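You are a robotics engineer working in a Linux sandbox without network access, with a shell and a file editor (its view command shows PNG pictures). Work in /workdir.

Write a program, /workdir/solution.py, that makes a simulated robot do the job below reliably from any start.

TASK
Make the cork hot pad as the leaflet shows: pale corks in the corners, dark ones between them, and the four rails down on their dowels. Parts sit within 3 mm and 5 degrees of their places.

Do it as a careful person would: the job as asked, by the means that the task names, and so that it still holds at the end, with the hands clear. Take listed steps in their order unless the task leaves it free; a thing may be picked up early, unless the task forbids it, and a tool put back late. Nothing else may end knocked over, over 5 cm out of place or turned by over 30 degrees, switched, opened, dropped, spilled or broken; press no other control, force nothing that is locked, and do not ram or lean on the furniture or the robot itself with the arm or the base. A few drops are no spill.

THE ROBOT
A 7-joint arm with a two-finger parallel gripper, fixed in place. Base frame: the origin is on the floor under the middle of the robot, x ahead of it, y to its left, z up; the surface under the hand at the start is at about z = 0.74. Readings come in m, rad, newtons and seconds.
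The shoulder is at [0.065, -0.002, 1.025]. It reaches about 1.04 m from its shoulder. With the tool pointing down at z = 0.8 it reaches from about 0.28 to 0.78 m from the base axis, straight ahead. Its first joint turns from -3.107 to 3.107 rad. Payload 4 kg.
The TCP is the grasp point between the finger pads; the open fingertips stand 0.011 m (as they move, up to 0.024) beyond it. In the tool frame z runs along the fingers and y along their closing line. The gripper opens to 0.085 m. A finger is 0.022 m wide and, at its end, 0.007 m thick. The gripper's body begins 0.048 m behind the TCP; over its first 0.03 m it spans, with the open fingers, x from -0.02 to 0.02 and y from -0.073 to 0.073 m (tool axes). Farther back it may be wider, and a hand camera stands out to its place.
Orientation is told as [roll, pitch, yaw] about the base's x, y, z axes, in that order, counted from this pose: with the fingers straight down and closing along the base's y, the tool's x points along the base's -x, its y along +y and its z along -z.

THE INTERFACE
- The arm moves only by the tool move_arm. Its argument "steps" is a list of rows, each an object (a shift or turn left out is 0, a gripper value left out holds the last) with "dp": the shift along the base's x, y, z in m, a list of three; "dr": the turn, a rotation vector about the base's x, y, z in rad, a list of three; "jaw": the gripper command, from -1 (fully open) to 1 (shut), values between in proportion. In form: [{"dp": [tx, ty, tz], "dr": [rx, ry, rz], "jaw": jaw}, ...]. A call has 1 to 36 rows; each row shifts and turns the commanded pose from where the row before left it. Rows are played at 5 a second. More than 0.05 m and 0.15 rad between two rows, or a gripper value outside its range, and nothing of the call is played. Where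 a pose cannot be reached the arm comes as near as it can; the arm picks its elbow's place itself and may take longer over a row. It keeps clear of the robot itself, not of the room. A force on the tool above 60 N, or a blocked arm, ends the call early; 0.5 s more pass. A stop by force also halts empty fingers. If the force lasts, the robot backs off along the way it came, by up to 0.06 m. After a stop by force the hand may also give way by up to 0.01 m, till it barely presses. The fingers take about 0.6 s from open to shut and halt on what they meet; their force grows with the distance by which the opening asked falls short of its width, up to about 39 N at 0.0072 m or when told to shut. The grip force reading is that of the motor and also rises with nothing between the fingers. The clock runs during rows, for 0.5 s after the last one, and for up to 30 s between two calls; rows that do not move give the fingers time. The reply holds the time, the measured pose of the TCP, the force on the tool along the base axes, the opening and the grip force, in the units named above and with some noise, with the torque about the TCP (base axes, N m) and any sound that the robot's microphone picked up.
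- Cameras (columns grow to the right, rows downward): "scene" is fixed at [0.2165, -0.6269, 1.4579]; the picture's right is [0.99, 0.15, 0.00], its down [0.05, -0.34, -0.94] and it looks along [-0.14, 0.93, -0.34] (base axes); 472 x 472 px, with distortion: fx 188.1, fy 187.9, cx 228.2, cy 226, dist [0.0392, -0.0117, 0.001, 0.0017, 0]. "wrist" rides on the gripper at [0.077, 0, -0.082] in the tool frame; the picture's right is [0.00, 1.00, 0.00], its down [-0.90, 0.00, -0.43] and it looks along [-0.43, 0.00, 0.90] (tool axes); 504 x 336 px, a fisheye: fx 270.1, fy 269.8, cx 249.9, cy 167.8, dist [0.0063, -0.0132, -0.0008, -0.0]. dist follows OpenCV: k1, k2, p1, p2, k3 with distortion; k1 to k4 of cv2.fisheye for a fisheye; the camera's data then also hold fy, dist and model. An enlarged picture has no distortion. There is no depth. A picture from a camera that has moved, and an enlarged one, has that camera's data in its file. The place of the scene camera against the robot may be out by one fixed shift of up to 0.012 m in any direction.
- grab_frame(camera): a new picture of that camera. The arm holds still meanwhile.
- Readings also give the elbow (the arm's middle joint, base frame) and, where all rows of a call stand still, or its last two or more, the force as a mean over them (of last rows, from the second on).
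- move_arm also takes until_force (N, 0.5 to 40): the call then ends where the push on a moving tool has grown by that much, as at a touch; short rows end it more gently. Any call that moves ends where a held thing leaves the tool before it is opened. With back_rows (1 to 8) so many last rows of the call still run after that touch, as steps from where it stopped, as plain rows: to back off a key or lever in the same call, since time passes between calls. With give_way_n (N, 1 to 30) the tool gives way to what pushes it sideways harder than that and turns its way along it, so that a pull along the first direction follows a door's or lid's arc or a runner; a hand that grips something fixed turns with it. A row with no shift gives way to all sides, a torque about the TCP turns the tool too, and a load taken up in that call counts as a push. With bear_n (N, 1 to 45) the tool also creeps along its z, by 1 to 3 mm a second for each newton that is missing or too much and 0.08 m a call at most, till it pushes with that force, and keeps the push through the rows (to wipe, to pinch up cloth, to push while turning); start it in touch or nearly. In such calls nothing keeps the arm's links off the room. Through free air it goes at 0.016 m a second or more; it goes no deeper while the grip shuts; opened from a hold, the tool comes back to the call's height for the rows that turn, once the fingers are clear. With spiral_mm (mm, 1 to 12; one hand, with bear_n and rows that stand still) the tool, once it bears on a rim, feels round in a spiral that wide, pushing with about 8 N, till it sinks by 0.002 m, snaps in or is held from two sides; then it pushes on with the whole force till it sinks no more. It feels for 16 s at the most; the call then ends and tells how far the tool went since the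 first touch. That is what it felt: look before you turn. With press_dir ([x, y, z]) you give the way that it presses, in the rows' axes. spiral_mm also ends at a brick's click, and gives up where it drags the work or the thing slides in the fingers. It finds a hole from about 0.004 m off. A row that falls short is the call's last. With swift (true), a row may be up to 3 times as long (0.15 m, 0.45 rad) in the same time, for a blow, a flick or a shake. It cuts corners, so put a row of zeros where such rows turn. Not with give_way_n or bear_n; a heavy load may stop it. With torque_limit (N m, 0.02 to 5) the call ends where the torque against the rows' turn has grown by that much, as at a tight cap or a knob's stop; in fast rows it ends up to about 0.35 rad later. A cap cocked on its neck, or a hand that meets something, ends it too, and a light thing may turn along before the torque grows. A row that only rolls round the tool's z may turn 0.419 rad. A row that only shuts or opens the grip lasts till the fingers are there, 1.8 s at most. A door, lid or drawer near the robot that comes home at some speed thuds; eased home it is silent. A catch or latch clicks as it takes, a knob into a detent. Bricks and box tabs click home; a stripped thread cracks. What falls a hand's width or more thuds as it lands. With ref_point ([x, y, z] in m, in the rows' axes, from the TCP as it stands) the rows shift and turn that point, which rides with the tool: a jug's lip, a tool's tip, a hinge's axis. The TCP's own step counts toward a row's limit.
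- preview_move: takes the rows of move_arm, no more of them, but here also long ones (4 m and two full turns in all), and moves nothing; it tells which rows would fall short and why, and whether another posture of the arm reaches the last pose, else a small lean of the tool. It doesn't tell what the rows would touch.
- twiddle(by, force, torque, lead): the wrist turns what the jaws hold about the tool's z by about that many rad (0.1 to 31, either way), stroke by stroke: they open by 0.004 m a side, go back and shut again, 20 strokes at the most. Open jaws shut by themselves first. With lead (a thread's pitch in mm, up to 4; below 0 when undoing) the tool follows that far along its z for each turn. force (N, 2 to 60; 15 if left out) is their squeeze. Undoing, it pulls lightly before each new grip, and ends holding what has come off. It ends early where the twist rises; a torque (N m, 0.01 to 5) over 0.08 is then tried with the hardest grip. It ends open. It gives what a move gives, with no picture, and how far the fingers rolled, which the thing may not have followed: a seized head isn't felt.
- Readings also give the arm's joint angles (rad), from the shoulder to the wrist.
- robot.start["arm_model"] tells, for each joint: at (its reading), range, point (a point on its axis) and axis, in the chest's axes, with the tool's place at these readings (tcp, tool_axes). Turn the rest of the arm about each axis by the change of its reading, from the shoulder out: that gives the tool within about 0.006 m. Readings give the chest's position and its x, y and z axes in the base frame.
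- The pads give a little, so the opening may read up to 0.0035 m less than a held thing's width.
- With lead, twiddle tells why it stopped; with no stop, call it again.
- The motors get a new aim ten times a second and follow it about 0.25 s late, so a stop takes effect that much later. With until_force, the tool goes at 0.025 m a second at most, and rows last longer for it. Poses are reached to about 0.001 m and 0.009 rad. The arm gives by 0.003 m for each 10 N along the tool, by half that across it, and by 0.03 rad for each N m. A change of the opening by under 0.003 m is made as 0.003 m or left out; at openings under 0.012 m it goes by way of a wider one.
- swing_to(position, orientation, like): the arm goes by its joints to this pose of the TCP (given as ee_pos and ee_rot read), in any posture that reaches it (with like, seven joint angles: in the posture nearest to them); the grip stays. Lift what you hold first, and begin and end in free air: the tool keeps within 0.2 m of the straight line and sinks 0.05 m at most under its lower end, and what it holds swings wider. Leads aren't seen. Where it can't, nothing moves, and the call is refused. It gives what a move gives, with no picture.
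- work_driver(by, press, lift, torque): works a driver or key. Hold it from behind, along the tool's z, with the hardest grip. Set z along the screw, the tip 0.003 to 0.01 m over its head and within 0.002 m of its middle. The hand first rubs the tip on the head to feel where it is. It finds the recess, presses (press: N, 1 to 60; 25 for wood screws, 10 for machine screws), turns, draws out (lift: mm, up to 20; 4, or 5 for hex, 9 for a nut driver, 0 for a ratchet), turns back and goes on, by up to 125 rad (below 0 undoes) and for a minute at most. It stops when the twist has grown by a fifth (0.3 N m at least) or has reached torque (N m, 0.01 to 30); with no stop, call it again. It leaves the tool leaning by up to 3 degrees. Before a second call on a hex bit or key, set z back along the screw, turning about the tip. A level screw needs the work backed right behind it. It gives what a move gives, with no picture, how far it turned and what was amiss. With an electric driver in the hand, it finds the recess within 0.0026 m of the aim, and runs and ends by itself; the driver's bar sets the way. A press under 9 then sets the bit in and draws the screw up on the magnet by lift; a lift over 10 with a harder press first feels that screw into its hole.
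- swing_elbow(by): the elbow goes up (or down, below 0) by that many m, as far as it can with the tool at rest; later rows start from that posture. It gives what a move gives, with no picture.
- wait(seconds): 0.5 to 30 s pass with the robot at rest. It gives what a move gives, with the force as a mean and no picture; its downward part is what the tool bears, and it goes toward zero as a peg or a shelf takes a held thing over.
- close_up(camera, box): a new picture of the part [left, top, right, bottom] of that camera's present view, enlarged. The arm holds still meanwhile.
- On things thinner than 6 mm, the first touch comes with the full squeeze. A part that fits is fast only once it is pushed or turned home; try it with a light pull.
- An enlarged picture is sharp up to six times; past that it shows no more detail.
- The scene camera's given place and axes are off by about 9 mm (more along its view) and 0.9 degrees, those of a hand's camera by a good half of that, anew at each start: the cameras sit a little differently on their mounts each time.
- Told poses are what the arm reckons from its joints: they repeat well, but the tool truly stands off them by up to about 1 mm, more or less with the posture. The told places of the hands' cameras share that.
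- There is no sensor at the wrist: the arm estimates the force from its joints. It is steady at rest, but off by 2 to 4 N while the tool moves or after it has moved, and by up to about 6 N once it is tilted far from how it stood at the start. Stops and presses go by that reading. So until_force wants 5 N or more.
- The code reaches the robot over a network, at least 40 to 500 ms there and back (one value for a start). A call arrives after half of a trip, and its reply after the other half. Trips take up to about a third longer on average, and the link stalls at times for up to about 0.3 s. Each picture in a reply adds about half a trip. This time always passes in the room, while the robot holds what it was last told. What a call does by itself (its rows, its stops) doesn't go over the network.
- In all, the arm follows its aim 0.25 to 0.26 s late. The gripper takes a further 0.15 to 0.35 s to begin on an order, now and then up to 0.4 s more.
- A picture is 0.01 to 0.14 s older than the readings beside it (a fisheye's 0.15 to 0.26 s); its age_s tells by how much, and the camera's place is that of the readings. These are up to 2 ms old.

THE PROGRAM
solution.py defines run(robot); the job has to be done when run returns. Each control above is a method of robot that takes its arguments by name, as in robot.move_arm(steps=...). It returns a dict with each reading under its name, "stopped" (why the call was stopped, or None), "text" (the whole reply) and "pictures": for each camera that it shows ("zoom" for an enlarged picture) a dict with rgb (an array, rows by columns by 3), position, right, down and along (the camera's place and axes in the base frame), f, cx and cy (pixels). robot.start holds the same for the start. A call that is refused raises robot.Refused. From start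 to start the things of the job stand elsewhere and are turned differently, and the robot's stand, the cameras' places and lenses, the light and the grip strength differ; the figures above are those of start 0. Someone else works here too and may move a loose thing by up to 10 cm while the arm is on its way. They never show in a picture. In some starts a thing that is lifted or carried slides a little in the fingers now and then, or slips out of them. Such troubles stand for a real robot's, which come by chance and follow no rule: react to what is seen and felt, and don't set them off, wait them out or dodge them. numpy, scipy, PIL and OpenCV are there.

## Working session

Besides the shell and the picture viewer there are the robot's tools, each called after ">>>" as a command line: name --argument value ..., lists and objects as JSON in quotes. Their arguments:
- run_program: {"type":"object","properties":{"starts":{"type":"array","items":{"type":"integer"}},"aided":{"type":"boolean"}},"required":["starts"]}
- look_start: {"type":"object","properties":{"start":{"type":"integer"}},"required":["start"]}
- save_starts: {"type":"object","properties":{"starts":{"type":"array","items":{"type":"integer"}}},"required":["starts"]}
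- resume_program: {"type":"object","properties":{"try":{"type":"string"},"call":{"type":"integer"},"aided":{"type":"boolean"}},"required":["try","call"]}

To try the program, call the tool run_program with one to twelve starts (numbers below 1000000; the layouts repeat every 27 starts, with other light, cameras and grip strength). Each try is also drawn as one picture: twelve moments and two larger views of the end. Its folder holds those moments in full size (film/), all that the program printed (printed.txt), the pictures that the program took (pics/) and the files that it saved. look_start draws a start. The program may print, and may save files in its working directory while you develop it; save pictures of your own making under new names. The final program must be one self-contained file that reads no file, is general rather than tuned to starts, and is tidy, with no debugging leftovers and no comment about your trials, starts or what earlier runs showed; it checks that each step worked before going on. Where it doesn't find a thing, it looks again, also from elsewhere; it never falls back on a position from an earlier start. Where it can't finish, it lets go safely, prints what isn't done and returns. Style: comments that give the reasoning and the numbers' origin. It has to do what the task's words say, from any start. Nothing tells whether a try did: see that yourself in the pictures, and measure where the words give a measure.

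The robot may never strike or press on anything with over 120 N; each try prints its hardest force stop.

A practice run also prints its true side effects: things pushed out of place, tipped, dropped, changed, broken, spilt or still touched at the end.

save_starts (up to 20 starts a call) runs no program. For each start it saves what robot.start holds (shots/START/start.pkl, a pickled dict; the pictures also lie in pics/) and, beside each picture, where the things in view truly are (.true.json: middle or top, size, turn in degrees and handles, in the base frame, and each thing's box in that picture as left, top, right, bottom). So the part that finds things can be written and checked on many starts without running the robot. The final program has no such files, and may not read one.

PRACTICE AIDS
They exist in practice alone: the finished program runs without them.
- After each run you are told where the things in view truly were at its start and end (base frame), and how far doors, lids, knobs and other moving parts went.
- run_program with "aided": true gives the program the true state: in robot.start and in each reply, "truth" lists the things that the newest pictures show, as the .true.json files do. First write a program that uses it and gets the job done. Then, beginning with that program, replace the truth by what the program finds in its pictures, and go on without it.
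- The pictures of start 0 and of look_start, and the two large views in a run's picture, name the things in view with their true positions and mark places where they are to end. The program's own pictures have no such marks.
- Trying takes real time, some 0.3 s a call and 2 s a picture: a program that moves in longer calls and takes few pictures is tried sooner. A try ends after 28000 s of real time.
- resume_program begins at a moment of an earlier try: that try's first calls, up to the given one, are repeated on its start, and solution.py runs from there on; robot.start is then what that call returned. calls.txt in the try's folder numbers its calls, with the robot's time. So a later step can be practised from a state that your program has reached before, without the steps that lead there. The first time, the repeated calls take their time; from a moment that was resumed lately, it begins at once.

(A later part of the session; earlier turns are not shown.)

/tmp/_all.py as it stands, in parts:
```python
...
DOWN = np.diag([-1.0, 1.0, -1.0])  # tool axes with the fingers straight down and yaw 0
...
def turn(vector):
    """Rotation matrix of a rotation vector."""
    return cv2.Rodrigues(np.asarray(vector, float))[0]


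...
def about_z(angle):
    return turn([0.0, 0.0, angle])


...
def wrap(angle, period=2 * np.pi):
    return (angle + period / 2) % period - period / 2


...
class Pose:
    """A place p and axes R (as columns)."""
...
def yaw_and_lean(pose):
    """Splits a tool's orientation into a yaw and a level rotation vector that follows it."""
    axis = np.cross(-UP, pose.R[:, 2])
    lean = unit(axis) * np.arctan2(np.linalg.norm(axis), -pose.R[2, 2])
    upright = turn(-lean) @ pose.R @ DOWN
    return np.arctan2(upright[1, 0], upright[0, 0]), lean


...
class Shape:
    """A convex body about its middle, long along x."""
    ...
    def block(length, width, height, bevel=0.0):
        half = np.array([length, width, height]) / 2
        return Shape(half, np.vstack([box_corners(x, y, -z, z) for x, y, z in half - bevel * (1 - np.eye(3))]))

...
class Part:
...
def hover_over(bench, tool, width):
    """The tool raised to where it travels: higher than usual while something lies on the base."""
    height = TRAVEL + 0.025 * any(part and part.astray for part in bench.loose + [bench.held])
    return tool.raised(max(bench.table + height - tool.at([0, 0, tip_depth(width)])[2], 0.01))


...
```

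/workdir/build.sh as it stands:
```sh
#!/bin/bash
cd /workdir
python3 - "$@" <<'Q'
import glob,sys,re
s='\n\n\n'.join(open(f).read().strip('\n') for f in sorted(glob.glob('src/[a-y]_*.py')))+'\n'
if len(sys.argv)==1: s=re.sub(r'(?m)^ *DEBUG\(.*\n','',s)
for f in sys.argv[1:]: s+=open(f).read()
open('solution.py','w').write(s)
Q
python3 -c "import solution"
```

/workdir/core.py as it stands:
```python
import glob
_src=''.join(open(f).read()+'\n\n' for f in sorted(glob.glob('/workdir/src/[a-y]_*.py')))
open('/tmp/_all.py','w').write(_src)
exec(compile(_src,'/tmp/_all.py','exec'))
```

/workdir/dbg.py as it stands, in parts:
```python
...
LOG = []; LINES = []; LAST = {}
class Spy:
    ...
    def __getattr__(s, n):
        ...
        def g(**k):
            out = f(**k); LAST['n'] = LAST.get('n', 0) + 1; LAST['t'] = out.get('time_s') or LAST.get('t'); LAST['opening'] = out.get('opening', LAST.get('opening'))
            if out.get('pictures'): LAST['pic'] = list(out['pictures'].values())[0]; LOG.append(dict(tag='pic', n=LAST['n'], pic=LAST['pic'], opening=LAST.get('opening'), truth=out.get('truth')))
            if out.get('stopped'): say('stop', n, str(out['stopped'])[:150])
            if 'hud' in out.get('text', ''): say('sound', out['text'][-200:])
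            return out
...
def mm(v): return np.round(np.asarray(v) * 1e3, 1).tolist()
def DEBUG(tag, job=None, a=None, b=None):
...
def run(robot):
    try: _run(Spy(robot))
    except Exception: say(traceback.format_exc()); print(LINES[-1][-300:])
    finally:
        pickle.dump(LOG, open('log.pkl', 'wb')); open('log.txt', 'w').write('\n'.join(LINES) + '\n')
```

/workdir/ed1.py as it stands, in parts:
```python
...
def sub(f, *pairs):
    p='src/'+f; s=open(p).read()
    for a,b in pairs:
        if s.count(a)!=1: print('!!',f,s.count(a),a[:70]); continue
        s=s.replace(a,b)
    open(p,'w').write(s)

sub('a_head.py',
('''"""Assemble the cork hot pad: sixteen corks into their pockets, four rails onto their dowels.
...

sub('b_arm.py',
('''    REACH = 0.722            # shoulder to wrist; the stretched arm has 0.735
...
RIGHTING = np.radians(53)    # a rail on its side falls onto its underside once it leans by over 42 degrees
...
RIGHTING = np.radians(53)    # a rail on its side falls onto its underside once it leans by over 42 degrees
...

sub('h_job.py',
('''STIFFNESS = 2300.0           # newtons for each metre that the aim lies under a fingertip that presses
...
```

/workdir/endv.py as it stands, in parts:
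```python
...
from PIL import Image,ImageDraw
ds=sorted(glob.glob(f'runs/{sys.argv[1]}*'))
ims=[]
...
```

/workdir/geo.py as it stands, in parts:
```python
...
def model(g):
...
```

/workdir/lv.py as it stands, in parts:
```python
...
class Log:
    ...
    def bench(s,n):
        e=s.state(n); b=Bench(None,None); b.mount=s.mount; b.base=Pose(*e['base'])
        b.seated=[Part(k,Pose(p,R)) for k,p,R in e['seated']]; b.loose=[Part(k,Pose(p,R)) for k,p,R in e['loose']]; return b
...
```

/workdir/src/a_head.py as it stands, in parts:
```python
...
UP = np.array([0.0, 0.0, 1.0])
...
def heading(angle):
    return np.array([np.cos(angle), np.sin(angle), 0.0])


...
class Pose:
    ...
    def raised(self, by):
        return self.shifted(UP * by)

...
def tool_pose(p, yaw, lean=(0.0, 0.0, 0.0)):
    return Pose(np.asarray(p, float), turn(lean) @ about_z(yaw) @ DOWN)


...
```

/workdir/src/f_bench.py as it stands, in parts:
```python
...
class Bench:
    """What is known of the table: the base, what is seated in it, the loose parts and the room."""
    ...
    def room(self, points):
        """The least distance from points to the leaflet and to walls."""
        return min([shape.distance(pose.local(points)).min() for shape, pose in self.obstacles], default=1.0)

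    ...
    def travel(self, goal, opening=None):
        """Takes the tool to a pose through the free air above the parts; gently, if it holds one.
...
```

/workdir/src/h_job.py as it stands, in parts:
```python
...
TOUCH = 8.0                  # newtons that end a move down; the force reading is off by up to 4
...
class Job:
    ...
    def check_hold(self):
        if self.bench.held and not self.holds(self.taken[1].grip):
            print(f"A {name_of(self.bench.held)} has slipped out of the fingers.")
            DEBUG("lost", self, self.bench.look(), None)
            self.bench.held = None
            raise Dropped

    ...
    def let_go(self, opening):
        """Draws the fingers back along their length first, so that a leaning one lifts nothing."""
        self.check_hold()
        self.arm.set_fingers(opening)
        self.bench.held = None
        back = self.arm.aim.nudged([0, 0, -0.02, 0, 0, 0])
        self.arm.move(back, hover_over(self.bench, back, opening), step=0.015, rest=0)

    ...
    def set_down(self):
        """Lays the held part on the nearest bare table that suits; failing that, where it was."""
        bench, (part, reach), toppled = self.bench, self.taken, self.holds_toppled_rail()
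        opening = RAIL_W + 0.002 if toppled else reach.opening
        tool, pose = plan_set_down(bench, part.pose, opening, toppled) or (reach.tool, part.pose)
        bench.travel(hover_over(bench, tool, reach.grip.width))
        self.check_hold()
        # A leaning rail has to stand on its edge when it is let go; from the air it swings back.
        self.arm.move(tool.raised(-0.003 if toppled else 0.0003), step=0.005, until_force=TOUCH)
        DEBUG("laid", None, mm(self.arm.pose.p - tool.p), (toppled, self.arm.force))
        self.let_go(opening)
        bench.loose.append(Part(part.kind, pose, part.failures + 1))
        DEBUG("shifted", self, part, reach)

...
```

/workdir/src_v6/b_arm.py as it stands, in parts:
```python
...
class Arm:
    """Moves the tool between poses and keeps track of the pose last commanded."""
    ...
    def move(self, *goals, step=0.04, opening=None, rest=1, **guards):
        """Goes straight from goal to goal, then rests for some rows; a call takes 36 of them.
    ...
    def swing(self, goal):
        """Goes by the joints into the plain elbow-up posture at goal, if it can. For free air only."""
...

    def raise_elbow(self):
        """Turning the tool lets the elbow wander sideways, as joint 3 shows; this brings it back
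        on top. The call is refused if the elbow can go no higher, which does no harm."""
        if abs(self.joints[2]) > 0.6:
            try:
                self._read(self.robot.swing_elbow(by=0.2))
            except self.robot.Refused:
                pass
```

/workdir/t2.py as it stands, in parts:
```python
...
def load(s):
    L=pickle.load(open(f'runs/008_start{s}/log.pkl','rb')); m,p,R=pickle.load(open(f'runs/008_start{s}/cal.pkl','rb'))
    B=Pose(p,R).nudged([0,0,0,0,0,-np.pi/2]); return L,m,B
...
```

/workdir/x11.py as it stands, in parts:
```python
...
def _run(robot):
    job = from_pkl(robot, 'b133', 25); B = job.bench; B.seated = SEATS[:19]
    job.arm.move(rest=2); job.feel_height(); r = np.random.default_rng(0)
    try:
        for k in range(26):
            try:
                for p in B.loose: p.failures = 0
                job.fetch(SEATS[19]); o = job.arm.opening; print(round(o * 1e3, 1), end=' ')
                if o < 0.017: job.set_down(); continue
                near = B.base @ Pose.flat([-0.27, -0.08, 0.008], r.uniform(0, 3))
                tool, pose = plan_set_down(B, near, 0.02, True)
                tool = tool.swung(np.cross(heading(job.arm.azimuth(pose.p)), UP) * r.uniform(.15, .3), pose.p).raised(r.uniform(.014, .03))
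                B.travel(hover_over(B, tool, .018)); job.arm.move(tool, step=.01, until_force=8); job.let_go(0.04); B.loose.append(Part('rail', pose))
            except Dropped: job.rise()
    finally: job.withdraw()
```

View /workdir/v/m.png

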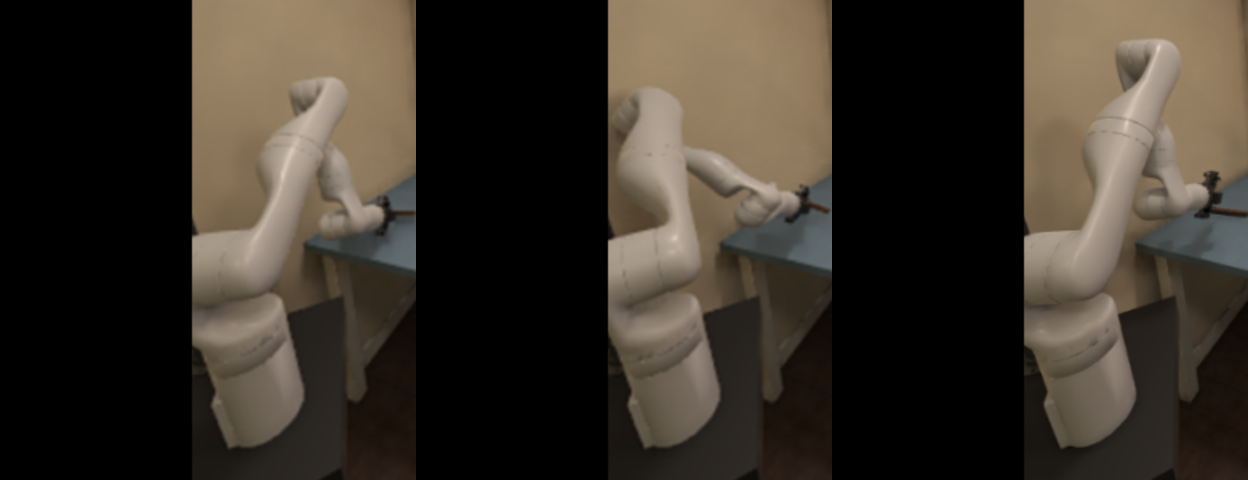

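```bash
cd /workdir && cat x4.py | head -30; python3 - <<'E'
s=open('dbg.py').read()
s=s.replace("            if out.get('stopped'):","            if 'elbow' in out: LOG.append(dict(tag='arm', n=LAST['n'], call=n, elbow=out['elbow'], joints=out['joint angles'], p=out['ee_pos'], rot=out['ee_rot']))\n            if out.get('stopped'):")
open('dbg.py','w').write(s)
E
cat > t41.py <<'E'
from lv import *
import sys
for run in sys.argv[1:]:
  for d in sorted(glob.glob(f'runs/{run}*')):
    L=pickle.load(open(d+'/log.pkl','rb')); e=[e for e in L if e.get('obstacles')]
    if not e: print(d,'no walls'); continue
    b=Bench(None,None); b.obstacles=[(Shape.block(*2*h),Pose(p,R)) for h,p,R in e[0]['obstacles']]
    A=[e for e in L if e['tag']=='arm']
    r=np.array([b.room(np.array([a['elbow']])) for a in A]); j=np.array([a['joints'][2] for a in A])
    print(d[5:],'shoulder',round(b.room(np.array([[.065,0,1.025]])),2),'elbow min',r.min().round(3),'max j3',abs(j).max().round(2),'raised',sum(a['call']=='swing_elbow' for a in A))
    if len(sys.argv)==2 and run[-1]!='_':
        for i in np.argsort(r)[:14]:
            a=A[i]; ro,pi,ya=a['rot']; print('  ',a['n'],a['call'],r[i].round(3),'z',round(a['elbow'][2],2),np.array(a['joints']),'lean',np.arccos(np.cos(ro)*np.cos(pi)).round(2),'before',r[i-1].round(3),j[i-1])
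E
./build.sh dbg.py x11.py
```

```text
import pickle
def run(robot):
    A=Arm(robot)
    T=robot.start['truth']; T=T['things'] if isinstance(T,dict) else T
    b=[t for t in T if t['name']=='hot pad base'][0]
    base=Pose.flat([*b['centre'][:2],0.74],np.radians(b['yaw']))
    log=dict(truth=T,cal=[],survey=[],start=robot.start['pictures'])
    az=A.azimuth(A.pose.p)
    A.swing(tool_pose(A.shoulder+heading(0.7)*0.45-[0,0,0.02],0.7-np.pi/2))
    tile=base.at([0,0,TILE_TOP])
    for dy,dist,pitch in ((0,0.22,-0.35),(0,0.22,0.35),(-90,0.24,0),(-180,0.22,0.35),(-180,0.22,-0.35)):
        R=about_z(base.yaw+np.radians(dy))@turn([0,pitch,0])@DOWN
        sight=R@CAMERA_AXES@unit(np.array([0,-0.15,1]))
        pose=A.leaned_into_reach(Pose(tile-sight*dist-R@CAMERA_AT,R),tile)
        ok=A.move(pose,rest=2)
        print(ok,A.stopped,A.joints,np.round(A.pose.p-pose.p,4))
        log['cal'].append(robot.close_up(camera='wrist',box=[90,0,410,290])['pictures']['zoom'])
    for x in (0.42,0.24,0.06,-0.12,-0.30):
        pose=tool_pose(base.at([x-0.077,-0.10,0.22]),base.yaw-np.pi)
        pose=A.leaned_into_reach(pose,base.at([x-0.15,-0.10,0]))
        ok=A.move(pose,rest=2); j=A.joints.copy(); A.raise_elbow()
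        print(ok,A.stopped,j,A.joints,np.round(A.pose.p-pose.p,4))
        log['survey'].append(robot.grab_frame(camera='wrist')['pictures']['wrist'])
    pickle.dump(log,open('log.pkl','wb'))
```

>>> resume_program --try "029_start133" --call 573

```text
start 133: the program ran to its end; ended at 1994 s after 387 calls; force stops 0; side effects: pressed on wallx+ with the arm or base; picture: runs/037_start133/film.png
truly, at the start (base frame, m): hot pad base middle [0.561, 0.392, 0.754], turned -46.0 degrees; frame rail middle [0.448, 0.285, 0.748], turned -46.0 degrees; frame rail middle [0.317, 0.335, 0.748], turned -45.0 degrees; frame rail middle [0.322, 0.69, 0.748], turned 51.0 degrees; frame rail middle [0.788, 0.144, 0.748], turned 48.0 degrees; pale wine cork middle [0.736, 0.204, 0.751], turned -77.0 degrees; pale wine cork middle [0.381, 0.485, 0.751], turned -70.0 degrees; pale wine cork middle [0.387, 0.629, 0.751], turned -37.0 degrees; pale wine cork middle [0.518, 0.141, 0.751], turned -27.0 degrees; pale wine cork middle [0.326, 0.532, 0.751], turned -37.0 degrees; pale wine cork middle [0.335, 0.439, 0.751], turned -7.0 degrees; pale wine cork middle [0.522, 0.551, 0.751], turned -55.0 degrees; pale wine cork middle [0.619, 0.224, 0.751], turned -40.0 degrees; dark wine cork middle [0.782, 0.26, 0.751], turned -71.0 degrees; dark wine cork middle [0.478, 0.511, 0.751], turned -33.0 degrees; dark wine cork middle [0.219, 0.455, 0.751], turned 56.0 degrees
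truly, at the end (base frame, m): hot pad base middle [0.553, 0.386, 0.754], turned -46.0 degrees; frame rail middle [0.611, 0.454, 0.758], turned -46.0 degrees; frame rail middle [0.497, 0.318, 0.758], turned -46.0 degrees; frame rail middle [0.313, 0.551, 0.749], turned 152.0 degrees; frame rail middle [0.485, 0.443, 0.758], turned 44.0 degrees; pale wine cork middle [0.618, 0.376, 0.761], turned -46.0 degrees; pale wine cork middle [0.564, 0.469, 0.761], turned -46.0 degrees; pale wine cork middle [0.543, 0.304, 0.761], turned -45.0 degrees; pale wine cork middle [0.562, 0.322, 0.761], turned -45.0 degrees; pale wine cork middle [0.47, 0.379, 0.761], turned -46.0 degrees; pale wine cork middle [0.489, 0.396, 0.761], turned -46.0 degrees; pale wine cork middle [0.545, 0.45, 0.761], turned -46.0 degrees; pale wine cork middle [0.636, 0.394, 0.761], turned -46.0 degrees; dark wine cork middle [0.6, 0.34, 0.761], turned -136.0 degrees; dark wine cork middle [0.527, 0.413, 0.761], turned 44.0 degrees; dark wine cork middle [0.581, 0.359, 0.761], turned 44.0 degrees
16.1 17.8 17.8 17.8 17.8 17.8 17.8 17.8 16.1 17.8 17.8 17.8 16.1 17.8 17.8 17.8 17.8 16.1 17.8 A rail has slipped out of the fingers.
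17.8 A rail has slipped out of the fingers.
16.1 17.8 17.8 17.8
```

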